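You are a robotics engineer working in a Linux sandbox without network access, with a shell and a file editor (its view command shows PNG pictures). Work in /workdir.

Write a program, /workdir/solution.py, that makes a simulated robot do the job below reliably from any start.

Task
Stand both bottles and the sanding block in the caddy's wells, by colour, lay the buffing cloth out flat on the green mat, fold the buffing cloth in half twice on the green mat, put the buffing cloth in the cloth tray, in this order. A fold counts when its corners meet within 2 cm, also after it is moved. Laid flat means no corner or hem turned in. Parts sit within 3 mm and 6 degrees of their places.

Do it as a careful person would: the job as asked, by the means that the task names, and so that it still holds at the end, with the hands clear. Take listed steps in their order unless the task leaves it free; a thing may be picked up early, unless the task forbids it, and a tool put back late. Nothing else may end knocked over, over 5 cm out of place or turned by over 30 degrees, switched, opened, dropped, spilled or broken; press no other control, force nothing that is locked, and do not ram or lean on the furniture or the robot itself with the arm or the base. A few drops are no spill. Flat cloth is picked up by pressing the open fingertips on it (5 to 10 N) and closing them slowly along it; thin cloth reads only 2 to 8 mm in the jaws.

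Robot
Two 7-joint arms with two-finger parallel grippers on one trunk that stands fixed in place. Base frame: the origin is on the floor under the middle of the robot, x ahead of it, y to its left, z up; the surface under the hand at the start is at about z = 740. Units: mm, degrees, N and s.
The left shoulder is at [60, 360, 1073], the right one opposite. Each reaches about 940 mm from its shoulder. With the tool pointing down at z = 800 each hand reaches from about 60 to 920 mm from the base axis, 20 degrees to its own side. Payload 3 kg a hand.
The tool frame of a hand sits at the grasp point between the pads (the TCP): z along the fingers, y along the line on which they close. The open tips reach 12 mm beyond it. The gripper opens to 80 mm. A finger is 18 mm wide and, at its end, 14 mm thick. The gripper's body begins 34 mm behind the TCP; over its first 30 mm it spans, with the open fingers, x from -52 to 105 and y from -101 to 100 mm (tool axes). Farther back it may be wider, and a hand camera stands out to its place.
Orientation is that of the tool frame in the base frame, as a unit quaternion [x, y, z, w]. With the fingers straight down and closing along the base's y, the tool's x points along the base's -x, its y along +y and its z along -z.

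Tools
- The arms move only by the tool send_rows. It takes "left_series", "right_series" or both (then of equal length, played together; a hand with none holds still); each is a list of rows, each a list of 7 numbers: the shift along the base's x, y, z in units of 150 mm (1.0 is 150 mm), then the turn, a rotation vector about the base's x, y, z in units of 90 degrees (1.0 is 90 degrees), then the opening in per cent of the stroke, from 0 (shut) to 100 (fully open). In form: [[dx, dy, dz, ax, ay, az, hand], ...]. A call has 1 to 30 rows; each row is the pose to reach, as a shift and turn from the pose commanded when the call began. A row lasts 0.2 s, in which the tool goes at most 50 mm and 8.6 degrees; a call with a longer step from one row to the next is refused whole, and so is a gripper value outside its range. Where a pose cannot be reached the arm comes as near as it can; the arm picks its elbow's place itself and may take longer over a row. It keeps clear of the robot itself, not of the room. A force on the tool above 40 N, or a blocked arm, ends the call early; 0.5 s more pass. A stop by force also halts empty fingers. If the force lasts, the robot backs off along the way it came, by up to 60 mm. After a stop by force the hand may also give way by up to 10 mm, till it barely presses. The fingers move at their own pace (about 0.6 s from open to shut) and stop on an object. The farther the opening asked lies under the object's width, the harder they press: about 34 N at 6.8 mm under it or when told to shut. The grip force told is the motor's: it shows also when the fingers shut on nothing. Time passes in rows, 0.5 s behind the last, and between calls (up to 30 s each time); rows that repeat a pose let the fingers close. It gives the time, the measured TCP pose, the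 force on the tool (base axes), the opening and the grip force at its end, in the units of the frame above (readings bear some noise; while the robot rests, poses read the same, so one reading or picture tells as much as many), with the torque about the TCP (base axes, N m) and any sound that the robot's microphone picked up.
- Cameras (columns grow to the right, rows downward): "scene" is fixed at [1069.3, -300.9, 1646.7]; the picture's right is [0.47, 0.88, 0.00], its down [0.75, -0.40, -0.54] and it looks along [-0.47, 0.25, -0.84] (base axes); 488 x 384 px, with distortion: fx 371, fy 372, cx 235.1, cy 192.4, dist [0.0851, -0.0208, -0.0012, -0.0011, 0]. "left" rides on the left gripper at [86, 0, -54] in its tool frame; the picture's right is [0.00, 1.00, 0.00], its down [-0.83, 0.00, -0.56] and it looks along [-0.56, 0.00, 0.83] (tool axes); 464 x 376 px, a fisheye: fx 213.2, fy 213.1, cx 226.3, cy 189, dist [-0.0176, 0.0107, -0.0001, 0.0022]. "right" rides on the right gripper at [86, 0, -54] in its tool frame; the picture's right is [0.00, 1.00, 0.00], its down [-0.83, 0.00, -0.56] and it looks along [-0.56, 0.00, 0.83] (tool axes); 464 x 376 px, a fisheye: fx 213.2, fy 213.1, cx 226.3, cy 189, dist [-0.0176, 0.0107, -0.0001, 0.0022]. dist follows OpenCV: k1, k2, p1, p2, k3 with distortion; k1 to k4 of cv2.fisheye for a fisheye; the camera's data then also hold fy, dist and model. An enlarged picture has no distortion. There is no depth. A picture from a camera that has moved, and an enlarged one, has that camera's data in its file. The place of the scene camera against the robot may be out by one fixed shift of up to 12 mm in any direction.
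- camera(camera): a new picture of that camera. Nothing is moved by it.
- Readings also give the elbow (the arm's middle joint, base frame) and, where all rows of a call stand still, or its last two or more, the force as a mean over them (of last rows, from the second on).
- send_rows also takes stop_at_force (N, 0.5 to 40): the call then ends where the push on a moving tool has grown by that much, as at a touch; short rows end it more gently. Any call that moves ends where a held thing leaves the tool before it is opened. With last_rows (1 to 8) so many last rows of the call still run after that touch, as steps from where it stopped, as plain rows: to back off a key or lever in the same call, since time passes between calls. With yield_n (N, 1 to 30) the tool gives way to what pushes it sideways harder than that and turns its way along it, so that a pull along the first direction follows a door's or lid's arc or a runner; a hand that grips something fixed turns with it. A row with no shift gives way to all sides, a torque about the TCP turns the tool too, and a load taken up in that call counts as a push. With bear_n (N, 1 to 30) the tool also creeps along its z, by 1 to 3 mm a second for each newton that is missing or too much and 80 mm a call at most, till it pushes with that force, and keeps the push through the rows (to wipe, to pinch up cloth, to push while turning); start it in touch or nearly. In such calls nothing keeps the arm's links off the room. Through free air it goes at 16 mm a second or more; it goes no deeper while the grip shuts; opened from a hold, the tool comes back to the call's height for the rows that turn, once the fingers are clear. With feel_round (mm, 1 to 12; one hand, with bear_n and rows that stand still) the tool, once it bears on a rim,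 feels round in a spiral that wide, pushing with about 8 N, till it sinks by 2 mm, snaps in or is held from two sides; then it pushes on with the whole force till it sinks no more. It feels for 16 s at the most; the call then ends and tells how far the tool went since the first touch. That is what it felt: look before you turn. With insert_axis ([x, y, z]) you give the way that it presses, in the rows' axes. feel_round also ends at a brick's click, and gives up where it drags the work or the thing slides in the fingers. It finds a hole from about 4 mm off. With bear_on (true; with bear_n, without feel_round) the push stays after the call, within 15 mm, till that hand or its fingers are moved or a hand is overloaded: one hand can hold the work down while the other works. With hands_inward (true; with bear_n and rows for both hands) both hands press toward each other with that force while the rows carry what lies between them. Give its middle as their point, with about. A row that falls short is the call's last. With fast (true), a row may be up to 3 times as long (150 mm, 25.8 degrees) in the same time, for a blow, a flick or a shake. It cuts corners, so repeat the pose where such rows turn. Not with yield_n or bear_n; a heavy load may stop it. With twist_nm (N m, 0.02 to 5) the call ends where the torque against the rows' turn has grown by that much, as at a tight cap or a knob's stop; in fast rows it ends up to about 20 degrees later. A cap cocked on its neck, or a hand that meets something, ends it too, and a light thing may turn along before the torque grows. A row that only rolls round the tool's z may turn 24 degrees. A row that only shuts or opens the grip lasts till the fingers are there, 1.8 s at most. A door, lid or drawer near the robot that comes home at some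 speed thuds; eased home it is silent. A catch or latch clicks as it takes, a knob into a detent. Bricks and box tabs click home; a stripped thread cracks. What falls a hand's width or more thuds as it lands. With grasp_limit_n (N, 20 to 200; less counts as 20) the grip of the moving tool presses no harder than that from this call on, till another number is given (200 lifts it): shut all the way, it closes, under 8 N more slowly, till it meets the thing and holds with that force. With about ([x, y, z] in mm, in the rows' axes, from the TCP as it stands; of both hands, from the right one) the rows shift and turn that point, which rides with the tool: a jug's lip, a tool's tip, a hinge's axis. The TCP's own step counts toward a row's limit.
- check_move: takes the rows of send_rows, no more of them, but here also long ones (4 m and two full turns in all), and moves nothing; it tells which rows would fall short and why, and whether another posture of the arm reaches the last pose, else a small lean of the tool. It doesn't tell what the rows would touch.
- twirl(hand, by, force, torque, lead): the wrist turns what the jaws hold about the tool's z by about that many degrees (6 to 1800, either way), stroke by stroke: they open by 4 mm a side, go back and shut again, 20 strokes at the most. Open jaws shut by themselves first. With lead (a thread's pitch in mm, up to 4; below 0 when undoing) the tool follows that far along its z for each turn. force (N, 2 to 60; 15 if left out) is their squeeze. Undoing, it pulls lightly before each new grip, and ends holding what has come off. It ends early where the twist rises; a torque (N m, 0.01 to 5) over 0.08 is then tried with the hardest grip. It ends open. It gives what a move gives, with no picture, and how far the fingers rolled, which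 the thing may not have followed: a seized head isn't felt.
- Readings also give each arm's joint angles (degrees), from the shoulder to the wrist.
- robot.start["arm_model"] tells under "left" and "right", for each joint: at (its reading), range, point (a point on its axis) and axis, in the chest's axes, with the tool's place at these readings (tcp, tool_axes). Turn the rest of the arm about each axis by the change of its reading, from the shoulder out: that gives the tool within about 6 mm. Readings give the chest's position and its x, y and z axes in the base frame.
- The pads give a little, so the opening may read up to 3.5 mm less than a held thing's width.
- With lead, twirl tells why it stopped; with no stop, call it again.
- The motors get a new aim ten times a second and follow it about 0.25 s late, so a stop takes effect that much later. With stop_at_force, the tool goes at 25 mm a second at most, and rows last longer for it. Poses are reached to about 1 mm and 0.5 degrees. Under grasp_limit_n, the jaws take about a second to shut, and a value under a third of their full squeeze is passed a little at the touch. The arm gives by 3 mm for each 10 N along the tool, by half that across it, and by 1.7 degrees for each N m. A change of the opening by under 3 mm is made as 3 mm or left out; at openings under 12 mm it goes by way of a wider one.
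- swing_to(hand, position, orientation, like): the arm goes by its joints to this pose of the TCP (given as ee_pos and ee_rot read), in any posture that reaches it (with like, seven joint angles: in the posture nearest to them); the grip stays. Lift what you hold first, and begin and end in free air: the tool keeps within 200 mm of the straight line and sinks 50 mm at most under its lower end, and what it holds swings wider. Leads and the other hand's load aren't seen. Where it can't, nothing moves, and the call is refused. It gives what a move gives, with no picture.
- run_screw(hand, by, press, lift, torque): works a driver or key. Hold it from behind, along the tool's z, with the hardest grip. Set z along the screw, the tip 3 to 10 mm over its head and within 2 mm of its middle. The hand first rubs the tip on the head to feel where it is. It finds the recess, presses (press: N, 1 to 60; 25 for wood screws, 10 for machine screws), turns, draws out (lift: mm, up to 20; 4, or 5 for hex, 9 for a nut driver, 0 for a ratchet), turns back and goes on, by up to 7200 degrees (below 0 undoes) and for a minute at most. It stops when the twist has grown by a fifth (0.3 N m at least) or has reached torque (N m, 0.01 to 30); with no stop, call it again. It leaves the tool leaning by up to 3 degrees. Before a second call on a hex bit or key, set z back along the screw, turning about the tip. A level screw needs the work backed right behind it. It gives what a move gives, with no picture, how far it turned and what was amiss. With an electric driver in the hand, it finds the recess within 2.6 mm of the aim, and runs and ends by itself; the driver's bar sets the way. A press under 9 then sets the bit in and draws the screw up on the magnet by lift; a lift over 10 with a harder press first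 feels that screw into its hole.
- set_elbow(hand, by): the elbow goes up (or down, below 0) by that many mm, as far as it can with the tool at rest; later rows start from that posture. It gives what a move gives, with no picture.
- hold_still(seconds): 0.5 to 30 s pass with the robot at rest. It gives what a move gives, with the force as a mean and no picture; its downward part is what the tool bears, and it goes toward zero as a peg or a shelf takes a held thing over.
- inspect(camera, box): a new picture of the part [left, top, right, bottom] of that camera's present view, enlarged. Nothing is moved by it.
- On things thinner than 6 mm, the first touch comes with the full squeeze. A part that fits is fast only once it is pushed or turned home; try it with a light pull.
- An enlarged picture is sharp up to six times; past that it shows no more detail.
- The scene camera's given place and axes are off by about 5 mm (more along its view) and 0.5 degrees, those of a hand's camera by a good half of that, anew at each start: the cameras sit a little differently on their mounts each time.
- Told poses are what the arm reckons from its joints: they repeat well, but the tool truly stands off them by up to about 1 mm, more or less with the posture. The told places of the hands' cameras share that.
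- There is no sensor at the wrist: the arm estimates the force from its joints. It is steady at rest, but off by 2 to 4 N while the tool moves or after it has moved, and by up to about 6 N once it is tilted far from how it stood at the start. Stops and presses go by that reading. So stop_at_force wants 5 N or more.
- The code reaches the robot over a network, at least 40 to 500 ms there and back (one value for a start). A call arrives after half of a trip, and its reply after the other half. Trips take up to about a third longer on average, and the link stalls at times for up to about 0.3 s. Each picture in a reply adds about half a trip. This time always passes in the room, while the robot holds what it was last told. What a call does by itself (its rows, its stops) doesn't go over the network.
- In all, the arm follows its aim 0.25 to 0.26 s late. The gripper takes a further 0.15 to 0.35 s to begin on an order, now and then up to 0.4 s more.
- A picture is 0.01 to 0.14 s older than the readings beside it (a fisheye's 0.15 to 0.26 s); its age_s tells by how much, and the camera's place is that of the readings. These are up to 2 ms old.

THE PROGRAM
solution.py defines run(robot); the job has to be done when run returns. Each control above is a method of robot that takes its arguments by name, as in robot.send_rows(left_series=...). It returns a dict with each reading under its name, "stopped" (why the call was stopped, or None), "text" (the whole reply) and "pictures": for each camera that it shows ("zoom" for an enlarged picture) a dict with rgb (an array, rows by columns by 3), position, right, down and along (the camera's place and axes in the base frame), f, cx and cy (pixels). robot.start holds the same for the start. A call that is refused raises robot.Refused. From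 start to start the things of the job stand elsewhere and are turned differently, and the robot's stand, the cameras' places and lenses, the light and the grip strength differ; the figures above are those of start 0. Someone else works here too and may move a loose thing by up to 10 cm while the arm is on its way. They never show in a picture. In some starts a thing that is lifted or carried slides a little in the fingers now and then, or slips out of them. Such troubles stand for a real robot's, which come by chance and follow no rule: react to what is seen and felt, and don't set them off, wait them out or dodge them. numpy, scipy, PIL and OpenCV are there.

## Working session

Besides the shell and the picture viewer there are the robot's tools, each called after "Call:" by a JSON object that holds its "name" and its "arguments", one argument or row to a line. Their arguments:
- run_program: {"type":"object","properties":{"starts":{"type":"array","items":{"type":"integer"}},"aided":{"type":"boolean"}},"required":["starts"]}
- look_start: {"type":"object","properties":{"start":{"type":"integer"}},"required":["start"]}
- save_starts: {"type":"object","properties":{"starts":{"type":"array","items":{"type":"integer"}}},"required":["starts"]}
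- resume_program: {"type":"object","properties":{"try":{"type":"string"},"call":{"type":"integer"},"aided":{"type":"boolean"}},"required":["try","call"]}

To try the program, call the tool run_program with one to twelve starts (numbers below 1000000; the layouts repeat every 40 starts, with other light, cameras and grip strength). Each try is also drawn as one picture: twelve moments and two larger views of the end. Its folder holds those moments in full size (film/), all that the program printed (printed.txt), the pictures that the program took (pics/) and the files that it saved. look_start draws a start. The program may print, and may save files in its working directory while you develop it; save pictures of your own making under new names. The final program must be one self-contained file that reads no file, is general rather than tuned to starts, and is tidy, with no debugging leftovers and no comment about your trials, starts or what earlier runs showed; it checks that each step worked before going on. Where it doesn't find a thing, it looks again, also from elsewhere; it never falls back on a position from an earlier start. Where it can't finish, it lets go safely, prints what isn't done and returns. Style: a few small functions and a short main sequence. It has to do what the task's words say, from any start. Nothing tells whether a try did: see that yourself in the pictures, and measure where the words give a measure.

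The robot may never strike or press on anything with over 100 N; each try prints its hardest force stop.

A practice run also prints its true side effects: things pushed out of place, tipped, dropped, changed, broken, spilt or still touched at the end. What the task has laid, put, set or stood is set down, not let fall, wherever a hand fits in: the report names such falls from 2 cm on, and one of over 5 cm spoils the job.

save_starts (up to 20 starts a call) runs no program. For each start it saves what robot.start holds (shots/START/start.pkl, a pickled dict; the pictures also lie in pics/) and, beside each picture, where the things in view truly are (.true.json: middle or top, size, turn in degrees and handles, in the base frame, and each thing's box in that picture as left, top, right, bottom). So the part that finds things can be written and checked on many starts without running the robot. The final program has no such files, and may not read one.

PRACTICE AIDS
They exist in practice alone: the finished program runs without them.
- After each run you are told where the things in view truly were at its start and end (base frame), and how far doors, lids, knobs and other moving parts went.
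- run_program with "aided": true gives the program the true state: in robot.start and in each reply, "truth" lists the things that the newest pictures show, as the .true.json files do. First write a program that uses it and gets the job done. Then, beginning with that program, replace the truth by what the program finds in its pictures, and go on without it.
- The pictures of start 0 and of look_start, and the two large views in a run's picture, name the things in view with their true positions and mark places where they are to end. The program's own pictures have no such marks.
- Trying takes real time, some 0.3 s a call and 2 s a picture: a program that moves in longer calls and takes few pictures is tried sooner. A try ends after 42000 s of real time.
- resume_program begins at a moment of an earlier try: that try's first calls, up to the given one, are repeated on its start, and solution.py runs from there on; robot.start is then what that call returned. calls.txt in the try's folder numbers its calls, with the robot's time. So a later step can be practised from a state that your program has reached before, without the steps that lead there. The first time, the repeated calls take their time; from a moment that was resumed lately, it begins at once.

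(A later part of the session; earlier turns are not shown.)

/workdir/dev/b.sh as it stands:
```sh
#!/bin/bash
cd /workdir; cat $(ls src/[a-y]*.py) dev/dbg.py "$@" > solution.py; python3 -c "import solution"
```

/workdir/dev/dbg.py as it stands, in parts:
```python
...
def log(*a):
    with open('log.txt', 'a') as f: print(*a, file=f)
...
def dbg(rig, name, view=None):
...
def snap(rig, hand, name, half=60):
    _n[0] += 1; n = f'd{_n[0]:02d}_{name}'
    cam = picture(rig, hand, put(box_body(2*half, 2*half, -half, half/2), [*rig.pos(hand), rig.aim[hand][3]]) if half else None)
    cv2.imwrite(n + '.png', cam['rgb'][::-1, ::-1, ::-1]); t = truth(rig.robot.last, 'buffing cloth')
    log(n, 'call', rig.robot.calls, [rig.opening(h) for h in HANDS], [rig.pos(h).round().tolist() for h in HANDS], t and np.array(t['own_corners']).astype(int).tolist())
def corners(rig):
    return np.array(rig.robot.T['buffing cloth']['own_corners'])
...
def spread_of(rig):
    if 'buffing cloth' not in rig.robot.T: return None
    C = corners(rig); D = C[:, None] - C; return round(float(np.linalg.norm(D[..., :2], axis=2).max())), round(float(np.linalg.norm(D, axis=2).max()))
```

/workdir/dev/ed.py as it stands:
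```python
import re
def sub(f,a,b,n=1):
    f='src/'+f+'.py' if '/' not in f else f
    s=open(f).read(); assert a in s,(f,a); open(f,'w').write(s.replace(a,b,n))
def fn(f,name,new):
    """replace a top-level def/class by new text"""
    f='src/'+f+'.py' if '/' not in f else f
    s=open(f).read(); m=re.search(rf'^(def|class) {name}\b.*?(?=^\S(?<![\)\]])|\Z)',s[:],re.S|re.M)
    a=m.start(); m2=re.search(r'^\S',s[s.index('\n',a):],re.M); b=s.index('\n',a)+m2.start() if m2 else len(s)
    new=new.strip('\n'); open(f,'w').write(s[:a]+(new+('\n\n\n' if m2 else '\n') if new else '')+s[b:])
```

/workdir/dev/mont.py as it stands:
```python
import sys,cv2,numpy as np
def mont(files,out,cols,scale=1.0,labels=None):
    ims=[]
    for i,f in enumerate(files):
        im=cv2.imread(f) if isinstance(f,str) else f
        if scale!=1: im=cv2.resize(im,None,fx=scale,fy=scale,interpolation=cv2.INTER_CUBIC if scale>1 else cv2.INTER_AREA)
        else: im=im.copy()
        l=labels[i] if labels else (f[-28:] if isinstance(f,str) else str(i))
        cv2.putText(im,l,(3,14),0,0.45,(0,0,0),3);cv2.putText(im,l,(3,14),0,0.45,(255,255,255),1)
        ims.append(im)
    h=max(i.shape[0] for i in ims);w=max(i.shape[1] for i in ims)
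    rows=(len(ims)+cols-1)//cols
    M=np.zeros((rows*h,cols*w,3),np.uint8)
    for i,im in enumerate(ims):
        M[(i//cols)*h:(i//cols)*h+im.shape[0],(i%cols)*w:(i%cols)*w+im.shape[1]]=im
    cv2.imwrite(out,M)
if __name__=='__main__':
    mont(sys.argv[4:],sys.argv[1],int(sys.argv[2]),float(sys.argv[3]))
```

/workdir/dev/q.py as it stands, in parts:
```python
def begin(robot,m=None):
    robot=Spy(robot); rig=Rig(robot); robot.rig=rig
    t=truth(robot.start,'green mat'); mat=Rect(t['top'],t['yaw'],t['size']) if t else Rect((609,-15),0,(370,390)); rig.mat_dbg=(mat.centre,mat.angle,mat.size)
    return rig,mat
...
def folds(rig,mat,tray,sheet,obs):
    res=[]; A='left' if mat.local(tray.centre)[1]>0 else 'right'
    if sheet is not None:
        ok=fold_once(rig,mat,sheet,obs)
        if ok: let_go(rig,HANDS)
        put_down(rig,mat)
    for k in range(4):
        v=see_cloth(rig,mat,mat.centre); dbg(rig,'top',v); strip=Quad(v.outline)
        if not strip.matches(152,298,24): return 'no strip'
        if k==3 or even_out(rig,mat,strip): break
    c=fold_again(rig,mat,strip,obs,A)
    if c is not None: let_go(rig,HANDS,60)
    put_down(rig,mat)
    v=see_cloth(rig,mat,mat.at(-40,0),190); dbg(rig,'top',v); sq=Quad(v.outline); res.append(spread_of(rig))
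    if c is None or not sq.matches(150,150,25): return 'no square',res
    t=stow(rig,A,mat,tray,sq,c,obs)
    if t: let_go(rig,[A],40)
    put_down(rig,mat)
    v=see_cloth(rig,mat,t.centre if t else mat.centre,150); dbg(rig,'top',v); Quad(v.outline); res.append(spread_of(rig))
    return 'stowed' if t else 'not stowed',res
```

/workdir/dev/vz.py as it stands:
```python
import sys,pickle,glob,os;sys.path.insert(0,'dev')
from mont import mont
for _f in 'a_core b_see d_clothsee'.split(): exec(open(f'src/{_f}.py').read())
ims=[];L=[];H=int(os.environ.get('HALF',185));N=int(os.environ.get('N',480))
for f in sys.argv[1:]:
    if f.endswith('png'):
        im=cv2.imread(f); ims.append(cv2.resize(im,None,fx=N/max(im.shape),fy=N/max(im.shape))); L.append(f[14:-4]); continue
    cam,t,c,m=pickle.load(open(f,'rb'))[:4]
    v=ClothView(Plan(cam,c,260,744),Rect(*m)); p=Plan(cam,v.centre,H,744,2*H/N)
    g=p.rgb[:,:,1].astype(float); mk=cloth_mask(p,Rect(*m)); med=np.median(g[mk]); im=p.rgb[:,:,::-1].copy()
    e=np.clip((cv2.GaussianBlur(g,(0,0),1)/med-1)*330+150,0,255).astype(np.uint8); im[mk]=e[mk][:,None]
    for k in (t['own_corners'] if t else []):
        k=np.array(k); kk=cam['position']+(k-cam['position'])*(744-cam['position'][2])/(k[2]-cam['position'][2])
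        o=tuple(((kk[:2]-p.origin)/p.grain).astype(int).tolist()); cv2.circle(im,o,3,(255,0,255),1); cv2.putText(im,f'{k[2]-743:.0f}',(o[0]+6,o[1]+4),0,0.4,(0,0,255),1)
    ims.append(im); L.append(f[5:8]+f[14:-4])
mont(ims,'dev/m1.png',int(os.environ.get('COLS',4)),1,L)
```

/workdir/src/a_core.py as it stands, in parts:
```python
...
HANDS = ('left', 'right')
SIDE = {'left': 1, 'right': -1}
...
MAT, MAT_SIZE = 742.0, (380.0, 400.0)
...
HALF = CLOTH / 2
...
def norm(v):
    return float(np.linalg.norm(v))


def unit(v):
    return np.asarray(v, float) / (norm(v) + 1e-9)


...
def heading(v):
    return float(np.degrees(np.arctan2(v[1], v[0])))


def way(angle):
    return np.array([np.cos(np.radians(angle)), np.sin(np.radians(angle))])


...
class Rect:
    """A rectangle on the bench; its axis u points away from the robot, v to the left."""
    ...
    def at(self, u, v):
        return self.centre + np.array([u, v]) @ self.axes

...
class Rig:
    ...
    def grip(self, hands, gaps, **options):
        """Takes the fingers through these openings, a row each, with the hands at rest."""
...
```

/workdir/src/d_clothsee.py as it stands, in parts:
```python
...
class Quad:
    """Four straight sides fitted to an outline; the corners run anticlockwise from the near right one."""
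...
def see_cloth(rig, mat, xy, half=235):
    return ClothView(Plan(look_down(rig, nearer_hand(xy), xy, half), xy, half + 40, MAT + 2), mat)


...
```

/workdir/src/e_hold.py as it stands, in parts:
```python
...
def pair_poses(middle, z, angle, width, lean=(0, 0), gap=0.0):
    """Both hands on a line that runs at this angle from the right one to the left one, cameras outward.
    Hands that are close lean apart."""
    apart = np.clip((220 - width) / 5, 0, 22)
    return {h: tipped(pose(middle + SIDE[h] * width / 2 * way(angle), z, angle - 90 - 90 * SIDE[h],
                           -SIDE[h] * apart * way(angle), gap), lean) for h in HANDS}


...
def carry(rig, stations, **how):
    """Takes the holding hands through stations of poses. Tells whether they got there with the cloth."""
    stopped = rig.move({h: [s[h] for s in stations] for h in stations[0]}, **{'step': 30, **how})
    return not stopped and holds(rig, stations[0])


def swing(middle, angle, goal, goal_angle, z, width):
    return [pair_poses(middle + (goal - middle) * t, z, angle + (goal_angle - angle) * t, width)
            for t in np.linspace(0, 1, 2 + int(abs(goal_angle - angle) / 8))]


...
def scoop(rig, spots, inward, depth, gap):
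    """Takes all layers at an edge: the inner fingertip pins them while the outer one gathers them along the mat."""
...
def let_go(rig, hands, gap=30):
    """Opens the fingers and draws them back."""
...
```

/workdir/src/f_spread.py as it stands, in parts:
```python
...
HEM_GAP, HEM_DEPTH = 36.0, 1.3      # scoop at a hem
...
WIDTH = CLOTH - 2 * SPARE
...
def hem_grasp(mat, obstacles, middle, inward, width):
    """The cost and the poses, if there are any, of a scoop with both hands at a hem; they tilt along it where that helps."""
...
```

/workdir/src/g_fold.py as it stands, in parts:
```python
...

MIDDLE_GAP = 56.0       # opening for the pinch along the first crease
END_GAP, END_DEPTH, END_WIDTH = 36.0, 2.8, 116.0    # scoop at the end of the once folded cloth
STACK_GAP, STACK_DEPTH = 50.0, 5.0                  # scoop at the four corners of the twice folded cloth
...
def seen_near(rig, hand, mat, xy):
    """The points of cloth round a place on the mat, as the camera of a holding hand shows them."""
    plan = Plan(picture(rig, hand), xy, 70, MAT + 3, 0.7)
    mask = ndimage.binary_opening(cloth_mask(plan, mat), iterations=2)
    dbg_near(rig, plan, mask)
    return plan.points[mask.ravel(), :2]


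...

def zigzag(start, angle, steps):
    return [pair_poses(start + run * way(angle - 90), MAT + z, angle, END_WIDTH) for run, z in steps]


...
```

View /workdir/dev/m1.png

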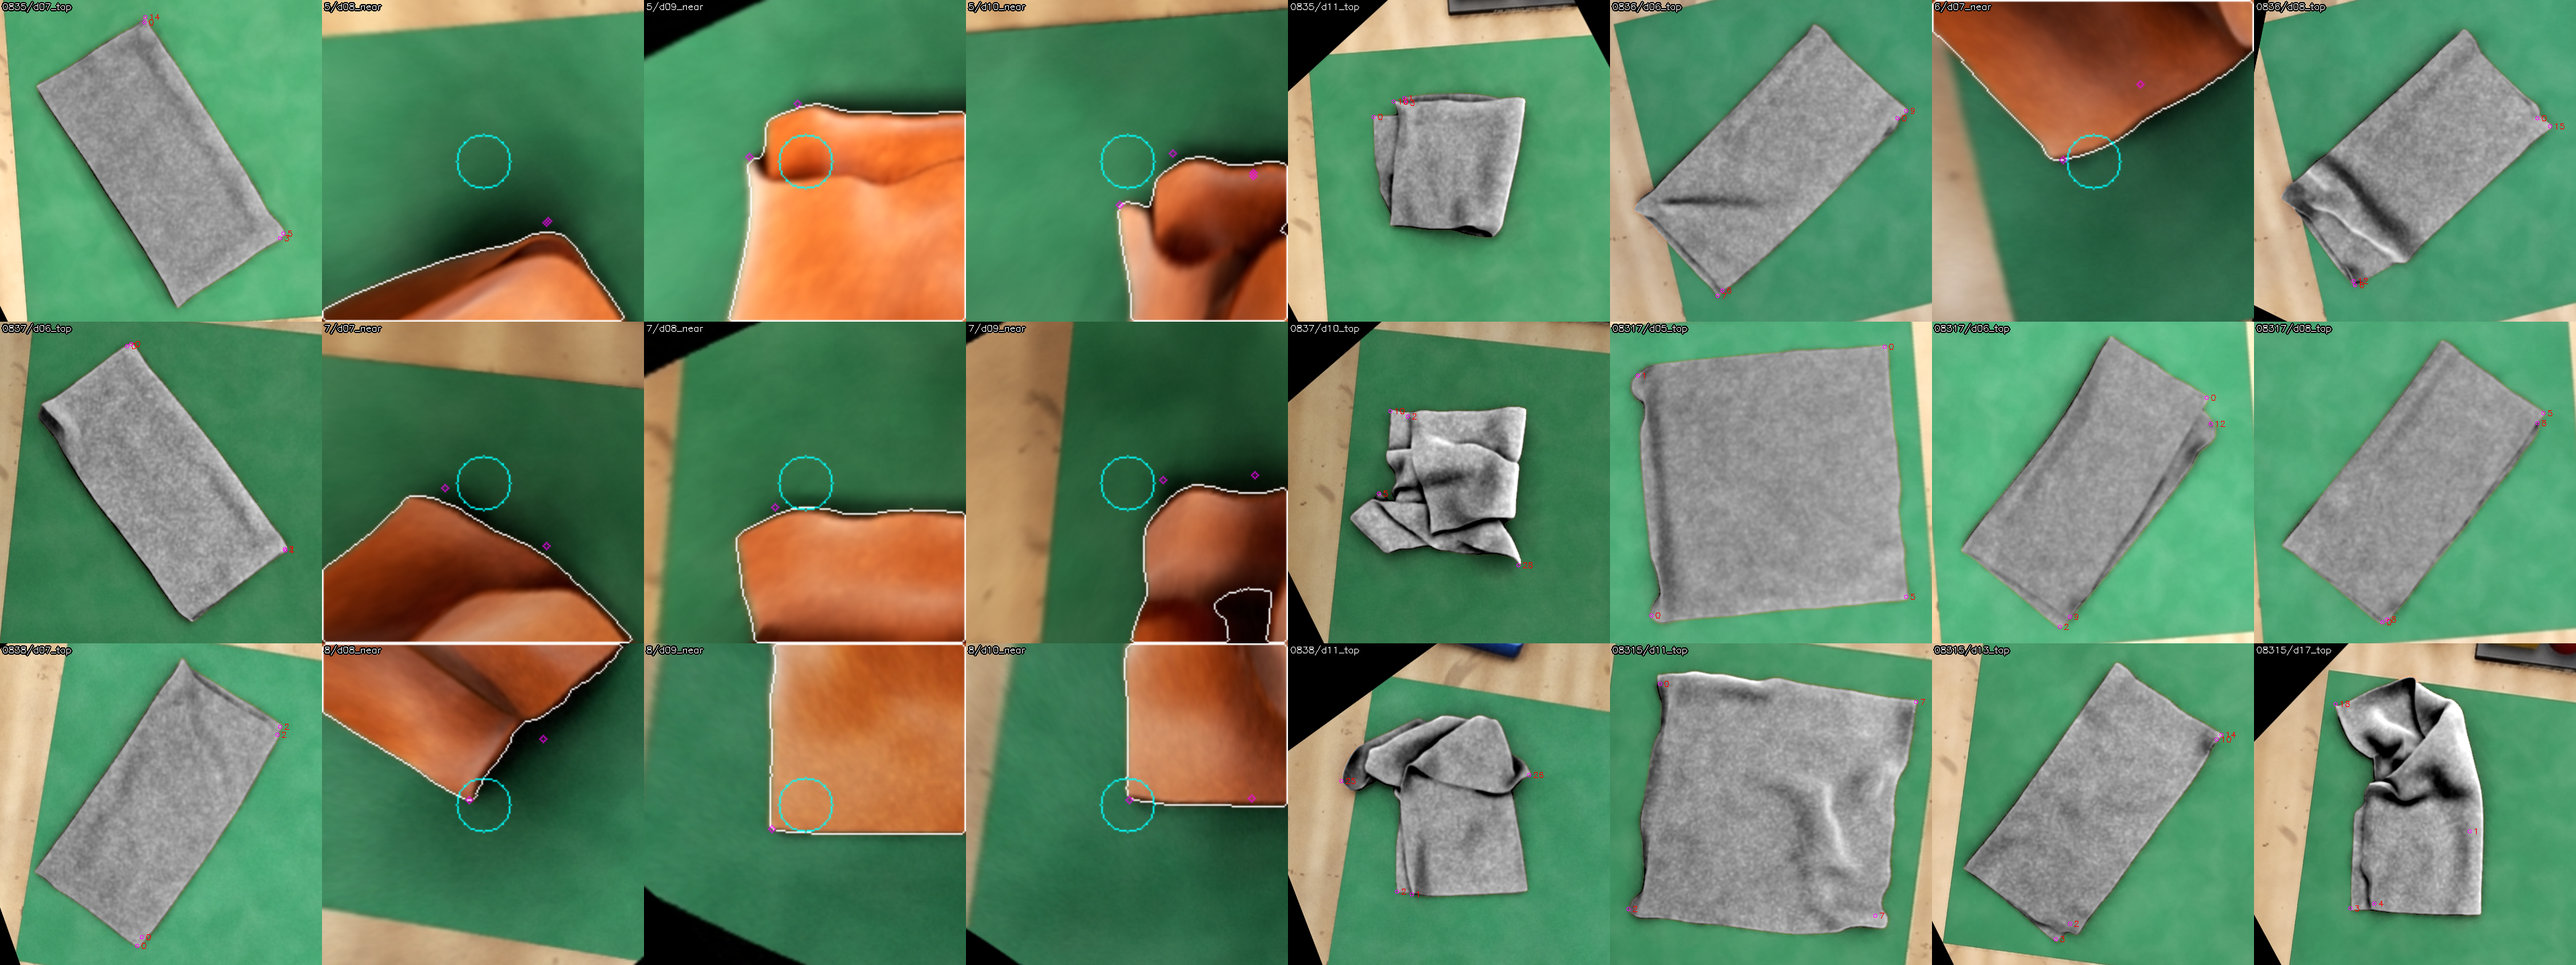

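```bash
cd /workdir && cp src/g_fold.py old/g_fold_v083.py && python3 - <<'E'
import sys; sys.path.insert(0,'dev')
from ed import *
for n in 'drape_stations drape_cost hem_shortfalls even_out zigzag_cost end_spots'.split(): fn('g_fold',n,'')
sub('g_fold',"MIDDLE_GAP = 56.0       # opening for the pinch along the first crease\n","")
fn('g_fold','zigzag','''def zigzag(start, angle, steps):
    return [pair_poses(start + run * way(angle - 90), MAT + z, angle, WIDTH) for run, z in steps]
''')
fn('g_fold','fold_once','''def corner_near(rig, hand, mat, xy, back, out):
    """The corner of the lying cloth near a place, whose two edges face these ways; None if there is none."""
    points = seen_near(rig, hand, mat, xy) - xy
    if len(points) < 500:
        return None
    points = points[np.linalg.norm(points - points[np.argmax(points @ (out + back))], axis=1) < 30]
    return xy + np.percentile(points @ back, 99) * back + np.percentile(points @ out, 99) * out


def fold_once(rig, mat, sheet, obstacles, start, angle):
    """Lifts the flat cloth by its near hem, lays half of it away from the robot and the other half back on top,
    onto the lower corners as they are seen."""
    (_, spots), middle = min(((hem_grasp(mat, obstacles, m, unit(sheet.centre - m), WIDTH), m) for m in sheet.middles
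                              if m[0] < sheet.centre[0] - 60), key=lambda o: o[0][0])
    inward, lead = unit(sheet.centre - middle), way(angle - 90)
    facing = heading(inward) + 90
    if not (spots and scoop(rig, spots, inward, HEM_DEPTH, HEM_GAP)
            and carry(rig, zigzag(middle, facing, [(60, 150)]) + swing(middle + 90 * inward, facing, start - 40 * lead, angle, MAT + 315, WIDTH), hold=5)
            and carry(rig, zigzag(start, angle, ((-40, 282), (215, 135), (170, 112), (115, 78))), step=22, hold=1)):
        return False
    left, right = (corner_near(rig, h, mat, start + SIDE[h] * HALF * way(angle), -lead, SIDE[h] * way(angle)) for h in HANDS)
    if left is None or right is None:
        return False
    log('  corners', (left - start).round(), (right - start).round(), round(norm(left - right)))
    middle, angle = (left + right) / 2, heading(left - right)
    return carry(rig, [pair_poses(middle + run * way(angle - 90), MAT + z, angle, WIDTH, lean * lead)
                       for run, z, lean in ((55, 42, 0), (28, 22, 8))], step=15, hold=1)
''')
E
cat > dev/k7.py <<'E'

def state(rig,mat,name,xy=None):
    v=see_cloth(rig,mat,mat.at(-50,0) if xy is None else xy,200); dbg(rig,name,v); return Quad(v.outline)
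def pairs(rig):
    C=corners(rig); D=np.linalg.norm(C[:,None]-C,axis=2)+1e3*np.eye(4)
    return [(C[i]-C[j]).astype(int).tolist() for i,j in enumerate(D.argmin(1)) if i<j]
def run(robot):
    rig,mat=begin(robot); obs=np.zeros((1,3)); mat=Rect(mat.centre,mat.angle,MAT_SIZE)
    sheet=state(rig,mat,'top',mat.centre)
    ok=fold_once(rig,mat,sheet,obs,mat.at(-150,0),mat.angle+90)
    snap(rig,'left','held',70)
    let_go(rig,HANDS); state(rig,mat,'top'); print(ok,pairs(rig),rig.robot.calls)
E
dev/b.sh dev/q.py dev/k7.py; cat dev/z.sh
```

```text
#!/bin/bash
cd /workdir; d=$(ls -d runs/* | tail -1); cut -c1-${W:-170} $d/log.txt | grep -v '^settle\|as was asked'; echo $d $(tail -1 $d/calls.txt); rm -f dev/m1.png; python3 dev/vz.py $d/d[0-9]*${1:-top}*
```

Call:
{"name": "resume_program", "arguments": {
  "try": "083_start7",
  "call": 73,
  "aided": true
}}

```text
start 7: the program ran to its end; ended at 220 s after 28 calls; force stops 0; side effects: none; picture: runs/084_start7/film.png
truly, at the start (base frame, mm): polish bottle middle [906.0, -379.0, 790.0], turned 58.0 degrees; sealant bottle middle [674.0, -315.0, 786.0], turned 119.0 degrees; sanding block middle [645.0, -244.0, 763.0], turned -7.0 degrees; buffing cloth middle [686.0, 74.0, 761.0], its own corners [[751.0, 57.0, 743.0], [772.0, 139.0, 759.0], [653.0, 61.0, 759.0], [629.0, -25.0, 752.0]], 23% lying open; green mat top [705.0, 66.0, 742.0], turned 96.0 degrees; cloth tray top [700.0, 440.0, 744.0], turned 76.0 degrees; wiring chart middle [498.0, -750.0, 930.0], turned 96.0 degrees; cloth tray middle [700.0, 440.0, 752.0], turned 76.0 degrees; right lamp cluster middle [640.0, -529.0, 804.0], turned 96.0 degrees; breakout box middle [653.0, -734.0, 786.0], turned 96.0 degrees
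truly, at the end (base frame, mm): polish bottle middle [906.0, -379.0, 790.0], turned 58.0 degrees; sealant bottle middle [674.0, -315.0, 786.0], turned 119.0 degrees; sanding block middle [645.0, -244.0, 763.0], turned -7.0 degrees; buffing cloth middle [621.0, 64.0, 745.0], its own corners [[551.0, 206.0, 744.0], [577.0, -86.0, 745.0], [566.0, -89.0, 745.0], [535.0, 202.0, 746.0]], 52% lying open; green mat top [705.0, 66.0, 742.0], turned 96.0 degrees; cloth tray top [700.0, 440.0, 744.0], turned 76.0 degrees; polishing caddy middle [802.0, -195.0, 754.0], turned -174.0 degrees; wiring chart middle [498.0, -750.0, 930.0], turned 96.0 degrees; right lamp cluster middle [640.0, -529.0, 804.0], turned 96.0 degrees
True [[16, 4, -2], [11, 3, 0]] 28
```

Call:
{"name": "resume_program", "arguments": {
  "try": "083_start5",
  "call": 82,
  "aided": true
}}

```text
start 5: the program ran to its end; ended at 287 s after 27 calls; force stops 0; side effects: none; picture: runs/085_start5/film.png
truly, at the start (base frame, mm): polish bottle middle [763.0, -383.0, 790.0], turned -50.0 degrees; sealant bottle middle [537.0, -292.0, 786.0], turned -34.0 degrees; sanding block middle [659.0, -336.0, 763.0], turned -30.0 degrees; buffing cloth middle [646.0, 117.0, 762.0], its own corners [[696.0, 48.0, 743.0], [738.0, 115.0, 757.0], [568.0, 120.0, 743.0], [608.0, 59.0, 754.0]], 24% lying open; green mat top [686.0, 50.0, 742.0], turned 86.0 degrees; cloth tray top [773.0, 383.0, 744.0], turned 80.0 degrees; right lamp cluster middle [518.0, -525.0, 804.0], turned 86.0 degrees; red plug middle [621.0, -462.0, 746.0], turned 86.0 degrees; cloth tray middle [773.0, 383.0, 752.0], turned 80.0 degrees; polishing caddy middle [736.0, -225.0, 754.0], turned 176.0 degrees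; red plug middle [617.0, -512.0, 746.0], turned 86.0 degrees
truly, at the end (base frame, mm): polish bottle middle [763.0, -383.0, 790.0], turned -50.0 degrees; sealant bottle middle [537.0, -292.0, 786.0], turned -34.0 degrees; sanding block middle [659.0, -336.0, 763.0], turned -30.0 degrees; buffing cloth middle [594.0, 36.0, 745.0], its own corners [[528.0, 175.0, 748.0], [529.0, -101.0, 754.0], [525.0, -110.0, 743.0], [517.0, 178.0, 749.0]], 50% lying open; green mat top [686.0, 50.0, 742.0], turned 86.0 degrees; cloth tray top [773.0, 383.0, 744.0], turned 80.0 degrees; right lamp cluster middle [518.0, -525.0, 804.0], turned 86.0 degrees; polishing caddy middle [736.0, -225.0, 754.0], turned 176.0 degrees; wiring chart middle [339.0, -717.0, 930.0], turned 86.0 degrees
True [[11, -3, -1], [4, 9, 11]] 27
```

```bash
cd /workdir && cat runs/08[45]_*/log.txt | grep -v "settle\|as was asked" | cut -c1-170; COLS=5 N=400 python3 dev/vz.py runs/084_*/d0* runs/085_*/d0*
```

```text
d01_top t 170.0 call 6 [79.7, 79.7] [[533, 191, 743], [572, -101, 744], [860, -56, 743], [822, 207, 743]] 0.97
  quad [[575, -104], [853, -68], [824, 221], [536, 180]] [286. 288.] 12.6 10.0
  pressed [(0.2, 7.0, 0.06), (0.1, 8.3, -0.14)]
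  shut [2.8, 2.8] call 16
d02_near call 19 [2.8, 2.8] [[638, 209, 808], [681, -77, 809], [568, -89, 754], [537, 195, 757]]
d03_near call 20 [2.8, 2.8] [[638, 209, 808], [681, -77, 809], [568, -89, 754], [537, 195, 757]]
  corners [-26. 143.] [   8. -142.] 287
d04_held call 22 [2.8, 2.8] [[562.0, 159.0, 764.0], [586.0, -51.0, 764.0]] [[551, 205, 750], [585, -84, 752], [568, -89, 754], [536, 200, 752]]
d05_top t 219.4 call 28 [79.7, 79.7] [[551, 206, 744], [577, -86, 745], [566, -89, 745], [535, 202, 746]] 0.52
  quad [[570, -94], [714, -84], [682, 208], [536, 197]] [145. 293.] 6.6 4.9
d01_top t 233.5 call 6 [79.9, 79.9] [[540, 207, 743], [522, -79, 757], [813, -95, 755], [834, 178, 744]] 0.98
  quad [[517, -82], [809, -103], [825, 190], [540, 209]] [289. 293.] 5.8 9.6
  pressed [(0.4, 6.3, 0.19), (0.2, 8.3, -0.08)]
  shut [3.8, 2.7] call 16
d02_near call 19 [2.2, 2.7] [[656, 191, 804], [622, -79, 819], [526, -109, 743], [518, 176, 752]]
d03_near call 20 [2.2, 2.7] [[656, 191, 804], [622, -79, 819], [526, -109, 743], [518, 176, 752]]
  corners [-24. 121.] [ -16. -167.] 288
d04_held call 22 [2.2, 2.7] [[541.0, 143.0, 764.0], [548.0, -68.0, 764.0]] [[537, 174, 746], [529, -98, 759], [526, -109, 743], [518, 178, 750]]
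d05_top t 286.1 call 27 [79.9, 79.9] [[528, 175, 748], [529, -101, 754], [525, -110, 743], [517, 178, 749]] 0.5
  quad [[522, -114], [670, -109], [664, 187], [515, 180]] [149. 295.] 6.8 4.2
```

View /workdir/dev/m1.png

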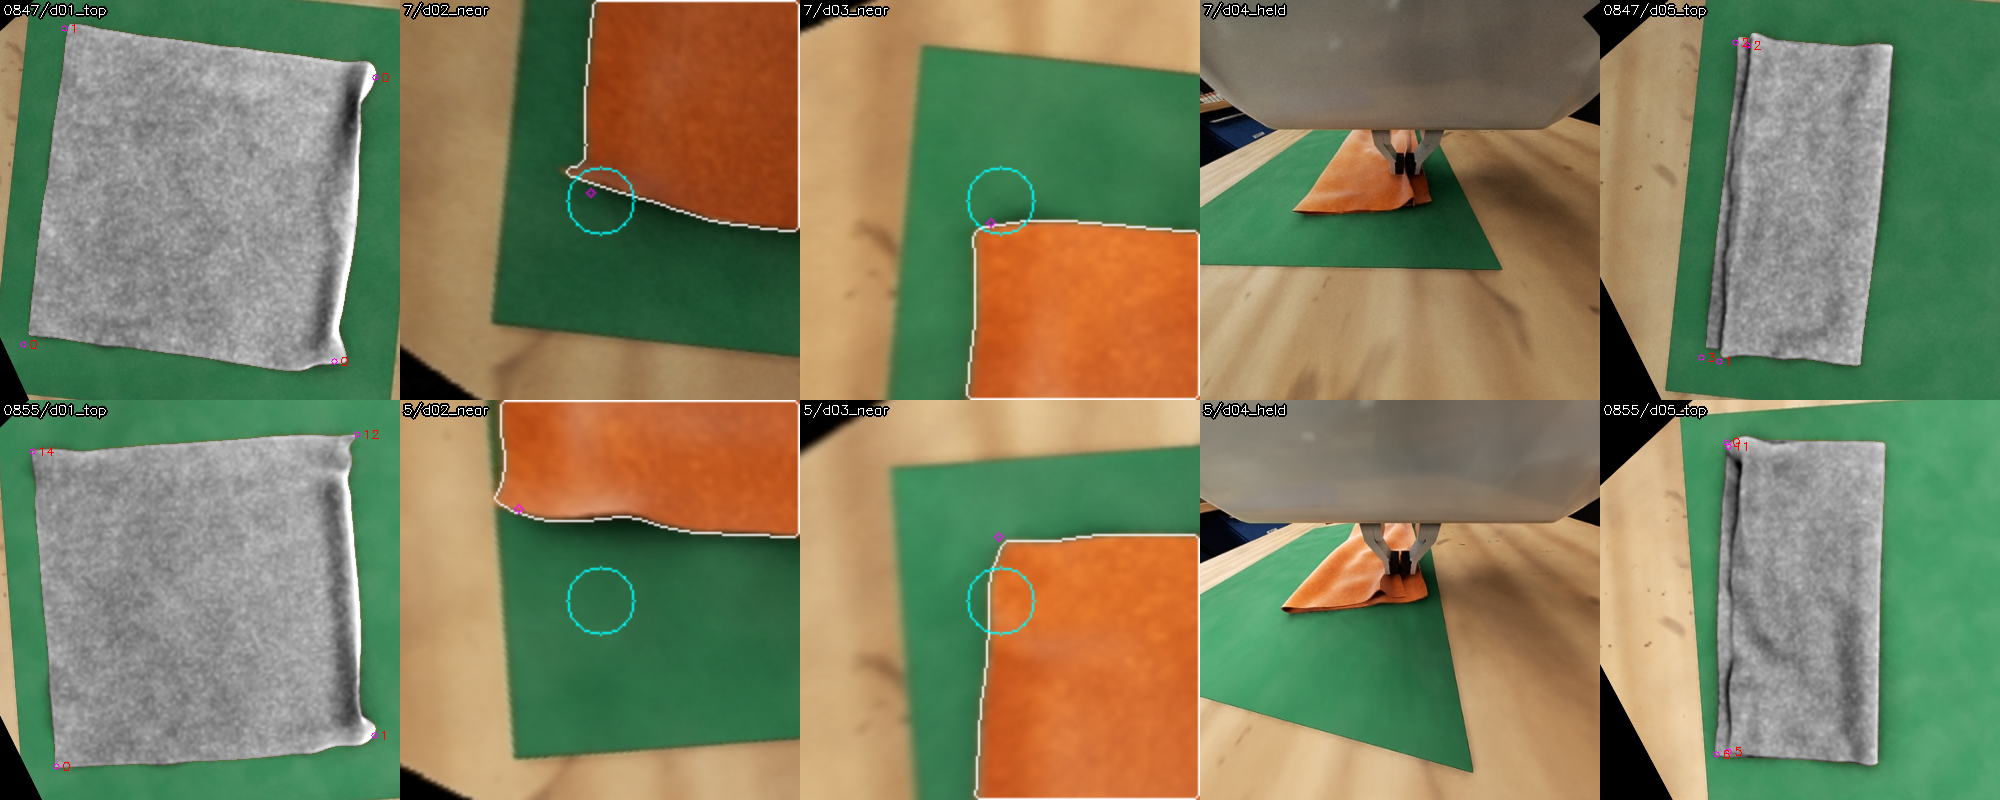

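```bash
cd /workdir && cat >> dev/q.py <<'E'
def state(rig,mat,name,xy=None):
    v=see_cloth(rig,mat,mat.at(-50,0) if xy is None else xy,200); dbg(rig,name,v); return Quad(v.outline)
def pairs(rig):
    C=corners(rig); D=np.linalg.norm(C[:,None]-C,axis=2)+1e3*np.eye(4)
    return [(C[i]-C[j]).astype(int).tolist() for i,j in enumerate(D.argmin(1)) if i<j]
E
cat > dev/k7.py <<'E'

def run(robot):
    rig,mat=begin(robot); mat=Rect(mat.centre,mat.angle,MAT_SIZE)
    strip=state(rig,mat,'top')
    a,b=strip.middles[0],strip.middles[2]; inw=unit(b-a); an=heading(inw)-90; W=104; off=6*way(an)
    P=lambda run,z,lean=0: pair_poses(a+off+run*inw,MAT+z,an,W,lean*inw)
    ok=scoop(rig,P(32,17),inw,4.0,36); snap(rig,'right','g',28)
    for st in ([P(50,50)],[P(100,95),P(148,110)],[P(200,95),P(260,55,-10),P(296,34,-20)]):
        ok=carry(rig,st,step=20,hold=1,exact=True); snap(rig,'right','g',40); print(ok,end=' ')
    rig.grip(HANDS,[14,14]); snap(rig,'right','g',40)
    let_go(rig,HANDS,40); state(rig,mat,'top'); print(spread_of(rig),rig.robot.calls)
E
dev/b.sh dev/q.py dev/k7.py; tail -1 runs/085_start5/calls.txt;  tail -1 runs/084_start7/calls.txt
```

```text
109 286.5 s inspect
101 219.5 s inspect
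```

Call:
{"name": "resume_program", "arguments": {
  "try": "085_start5",
  "call": 109,
  "aided": true
}}

```text
start 5: the program ran to its end; ended at 333 s after 24 calls; force stops 0; side effects: none; picture: runs/086_start5/film.png
truly, at the start (base frame, mm): polish bottle middle [763.0, -383.0, 790.0], turned -50.0 degrees; sealant bottle middle [537.0, -292.0, 786.0], turned -34.0 degrees; sanding block middle [659.0, -336.0, 763.0], turned -30.0 degrees; buffing cloth middle [646.0, 117.0, 762.0], its own corners [[696.0, 48.0, 743.0], [738.0, 115.0, 757.0], [568.0, 120.0, 743.0], [608.0, 59.0, 754.0]], 24% lying open; green mat top [686.0, 50.0, 742.0], turned 86.0 degrees; cloth tray top [773.0, 383.0, 744.0], turned 80.0 degrees; right lamp cluster middle [518.0, -525.0, 804.0], turned 86.0 degrees; red plug middle [621.0, -462.0, 746.0], turned 86.0 degrees; cloth tray middle [773.0, 383.0, 752.0], turned 80.0 degrees; polishing caddy middle [736.0, -225.0, 754.0], turned 176.0 degrees; red plug middle [617.0, -512.0, 746.0], turned 86.0 degrees
truly, at the end (base frame, mm): polish bottle middle [763.0, -383.0, 790.0], turned -50.0 degrees; sealant bottle middle [537.0, -292.0, 786.0], turned -34.0 degrees; sanding block middle [659.0, -336.0, 763.0], turned -30.0 degrees; buffing cloth middle [594.0, 36.0, 745.0], its own corners [[528.0, 175.0, 748.0], [529.0, -101.0, 754.0], [525.0, -110.0, 743.0], [517.0, 178.0, 749.0]], 50% lying open; green mat top [686.0, 50.0, 742.0], turned 86.0 degrees; cloth tray top [773.0, 383.0, 744.0], turned 80.0 degrees; right lamp cluster middle [518.0, -525.0, 804.0], turned 86.0 degrees; polishing caddy middle [736.0, -225.0, 754.0], turned 176.0 degrees; wiring chart middle [339.0, -717.0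, 930.0], turned 86.0 degrees
False False False (288, 288) 24
```

```bash
cd /workdir && W=200 COLS=4 N=440 dev/z.sh _
```

```text
d01_top t 291.7 call 6 [79.9, 79.9] [[528, 175, 748], [529, -101, 754], [525, -110, 743], [517, 178, 749]] 0.5
  quad [[522, -114], [670, -109], [664, 186], [515, 180]] [149. 295.] 6.7 4.0
  call 9 left hand out of reach, approached as far as the arm can: row 4 (row 4: the arm is stretched; short by 21.0 mm and 2.0 degrees)
d02_g call 10 [35.9, 35.9] [[652.0, -96.0, 874.0], [549.0, -98.0, 853.0]] [[528, 175, 748], [529, -101, 754], [525, -110, 743], [517, 178, 749]]
d03_g call 12 [0.0, 0.0] [[653.0, -60.0, 792.0], [550.0, -63.0, 792.0]] [[528, 175, 748], [529, -101, 754], [525, -110, 743], [517, 178, 749]]
d04_g call 14 [0.0, 0.0] [[651.0, 37.0, 853.0], [546.0, 35.0, 852.0]] [[528, 175, 748], [529, -101, 754], [525, -110, 743], [517, 178, 749]]
d05_g call 16 [0.0, 0.0] [[647.0, 186.0, 775.0], [544.0, 183.0, 776.0]] [[528, 175, 748], [529, -101, 754], [525, -110, 743], [517, 178, 749]]
d06_g call 18 [14.0, 14.0] [[647.0, 186.0, 776.0], [544.0, 184.0, 776.0]] [[528, 175, 748], [529, -101, 754], [525, -110, 743], [517, 178, 749]]
  call 21 right hand out of reach, approached as far as the arm can: row 2 (row 2: the arm would meet the other arm; short by 7.0 mm and 0.0 degrees)
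d07_top t 332.0 call 24 [78.6, 40.0] [[528, 175, 748], [529, -101, 754], [525, -110, 743], [517, 178, 749]] 0.5
  quad [[521, -114], [670, -109], [663, 187], [515, 180]] [149. 295.] 6.6 4.0
runs/086_start5 133 332.3 s inspect
```

View /workdir/dev/m1.png

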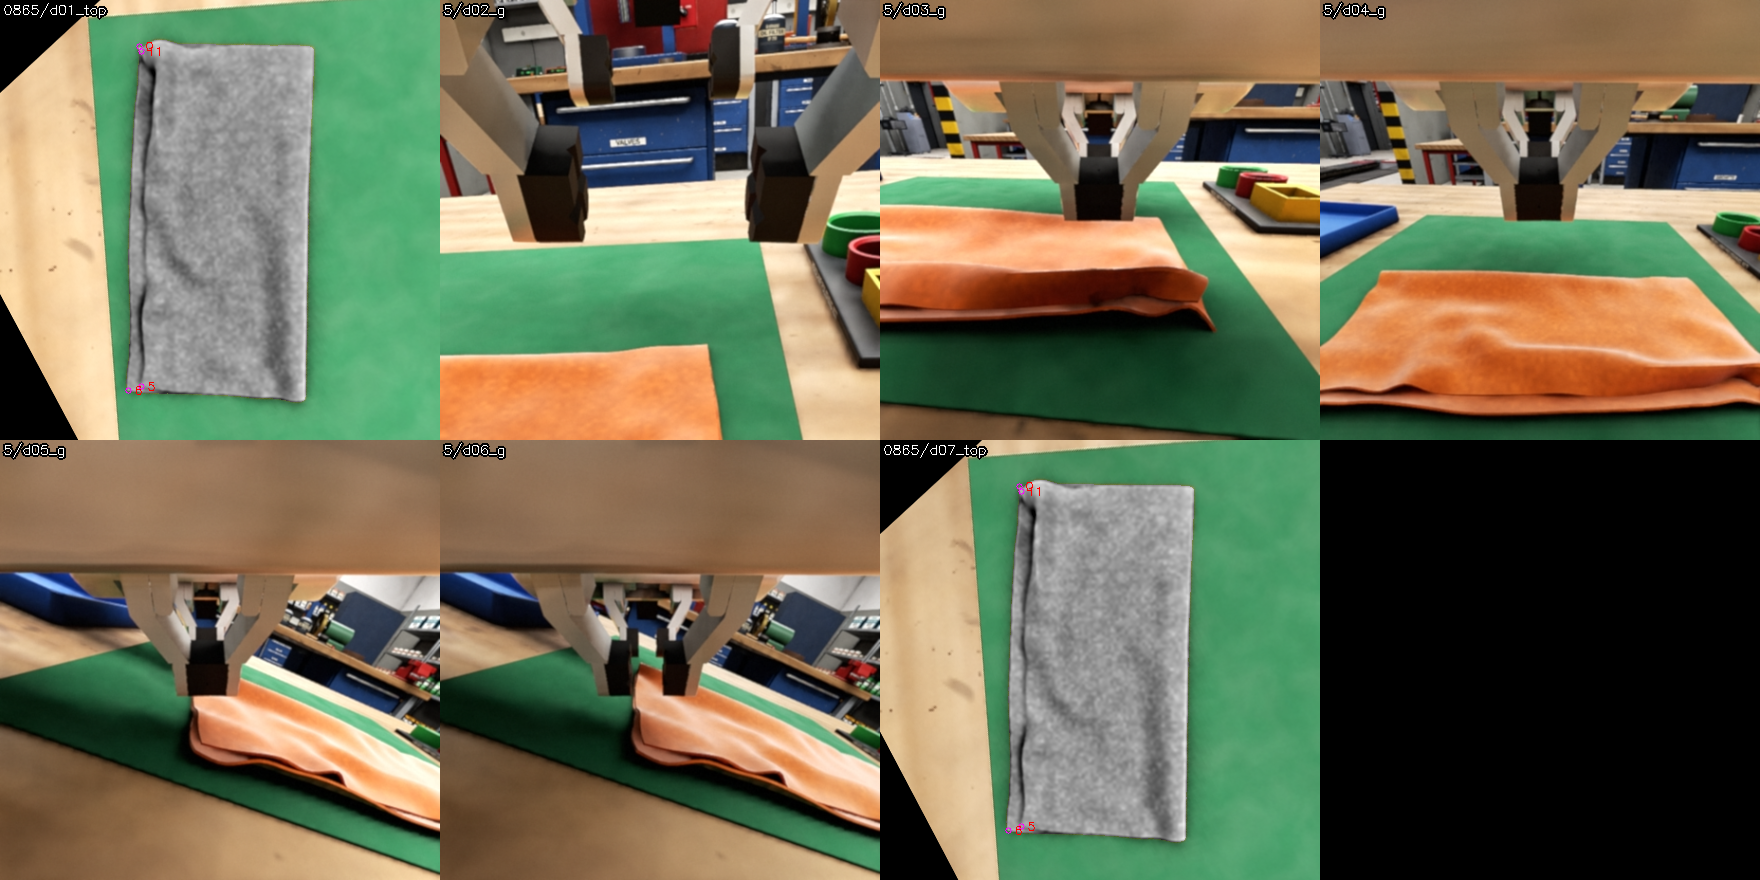

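```bash
cd /workdir && cat > dev/k7.py <<'E'

def run(robot):
    rig,mat=begin(robot); mat=Rect(mat.centre,mat.angle,MAT_SIZE)
    strip=state(rig,mat,'top')
    a,b=strip.middles[2],strip.middles[0]; inw=unit(b-a); an=heading(inw)+90; W=104; off=6*way(an)
    P=lambda run,z,lean=0,t=0: pair_poses(a+off+run*inw,MAT+z,an,W,lean*inw+t*way(an))
    ok=scoop(rig,P(32,17),inw,4.0,36); snap(rig,'right','g',28)
    for st in ([P(50,50)],[P(100,95),P(148,110,0,4)],[P(200,95,0,8),P(260,55,-5,14),P(296,38,-10,16)]):
        ok=ok and carry(rig,st,step=20,hold=1,exact=True); snap(rig,'right','g',40); print(ok,end=' ')
    rig.grip(HANDS,[14,14]); snap(rig,'right','g',40)
    let_go(rig,HANDS,40); state(rig,mat,'top'); print(spread_of(rig),rig.robot.calls)
E
dev/b.sh dev/q.py dev/k7.py
```

```text
(no output)
```

Call:
{"name": "resume_program", "arguments": {
  "try": "085_start5",
  "call": 109,
  "aided": true
}}

```text
start 5: the program ran to its end; ended at 341 s after 30 calls; force stops 0; side effects: none; picture: runs/087_start5/film.png
truly, at the start (base frame, mm): polish bottle middle [763.0, -383.0, 790.0], turned -50.0 degrees; sealant bottle middle [537.0, -292.0, 786.0], turned -34.0 degrees; sanding block middle [659.0, -336.0, 763.0], turned -30.0 degrees; buffing cloth middle [646.0, 117.0, 762.0], its own corners [[696.0, 48.0, 743.0], [738.0, 115.0, 757.0], [568.0, 120.0, 743.0], [608.0, 59.0, 754.0]], 24% lying open; green mat top [686.0, 50.0, 742.0], turned 86.0 degrees; cloth tray top [773.0, 383.0, 744.0], turned 80.0 degrees; right lamp cluster middle [518.0, -525.0, 804.0], turned 86.0 degrees; red plug middle [621.0, -462.0, 746.0], turned 86.0 degrees; cloth tray middle [773.0, 383.0, 752.0], turned 80.0 degrees; polishing caddy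 middle [736.0, -225.0, 754.0], turned 176.0 degrees; red plug middle [617.0, -512.0, 746.0], turned 86.0 degrees
truly, at the end (base frame, mm): polish bottle middle [763.0, -383.0, 790.0], turned -50.0 degrees; sealant bottle middle [537.0, -292.0, 786.0], turned -34.0 degrees; sanding block middle [659.0, -336.0, 763.0], turned -30.0 degrees; buffing cloth middle [599.0, 3.0, 751.0], its own corners [[577.0, -23.0, 745.0], [534.0, -101.0, 758.0], [525.0, -110.0, 743.0], [541.0, -7.0, 750.0]], 33% lying open; green mat top [686.0, 50.0, 742.0], turned 86.0 degrees; cloth tray top [773.0, 383.0, 744.0], turned 80.0 degrees; right lamp cluster middle [518.0, -525.0, 804.0], turned 86.0 degrees; polishing caddy middle [736.0, -225.0, 754.0], turned 176.0 degrees; wiring chart middle [339.0, -717.0, 930.0], turned 86.0 degrees
True True False (104, 104) 30
```

```bash
cd /workdir && W=200 COLS=4 N=440 dev/z.sh _
```

```text
d01_top t 291.7 call 6 [79.9, 79.9] [[528, 175, 748], [529, -101, 754], [525, -110, 743], [517, 178, 749]] 0.5
  quad [[522, -114], [670, -109], [663, 187], [515, 180]] [149. 295.] 6.8 4.3
  pressed [(0.3, 7.8, -0.03), (0.1, 7.5, 0.0)]
  STOP call 14 stopped in row 6 (left hand): the held thing left the tool; the commanded pose is now the measured one
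  shut [4.6, 3.0] call 15
d02_g call 16 [4.6, 3.0] [[647.0, 159.0, 762.0], [544.0, 156.0, 762.0]] [[532, 155, 759], [534, -101, 759], [525, -110, 743], [518, 155, 754]]
d03_g call 18 [3.2, 3.0] [[648.0, 134.0, 792.0], [544.0, 132.0, 792.0]] [[532, 131, 788], [534, -101, 758], [525, -110, 743], [518, 132, 785]]
d04_g call 20 [3.2, 3.0] [[651.0, 37.0, 852.0], [547.0, 34.0, 852.0]] [[536, 34, 848], [534, -101, 759], [525, -110, 743], [521, 35, 843]]
  NO ROOM right [550.0, -114.0, 780.0, -1.0, 38.0, 10.0, 0.0]
d05_g call 21 [3.2, 3.0] [[651.0, 37.0, 852.0], [547.0, 34.0, 852.0]] [[536, 34, 847], [534, -101, 759], [525, -110, 743], [521, 35, 843]]
d06_g call 23 [14.3, 13.8] [[651.0, 37.0, 852.0], [547.0, 35.0, 852.0]] [[577, -23, 745], [534, -101, 758], [525, -110, 743], [541, -7, 750]]
d07_top t 340.1 call 30 [79.9, 79.9] [[577, -23, 745], [534, -101, 758], [525, -110, 743], [541, -7, 750]] 0.33
  quad [[525, -113], [671, -110], [670, 79], [514, 86]] [151. 194.] 11.5 8.4
runs/087_start5 139 340.5 s inspect
```

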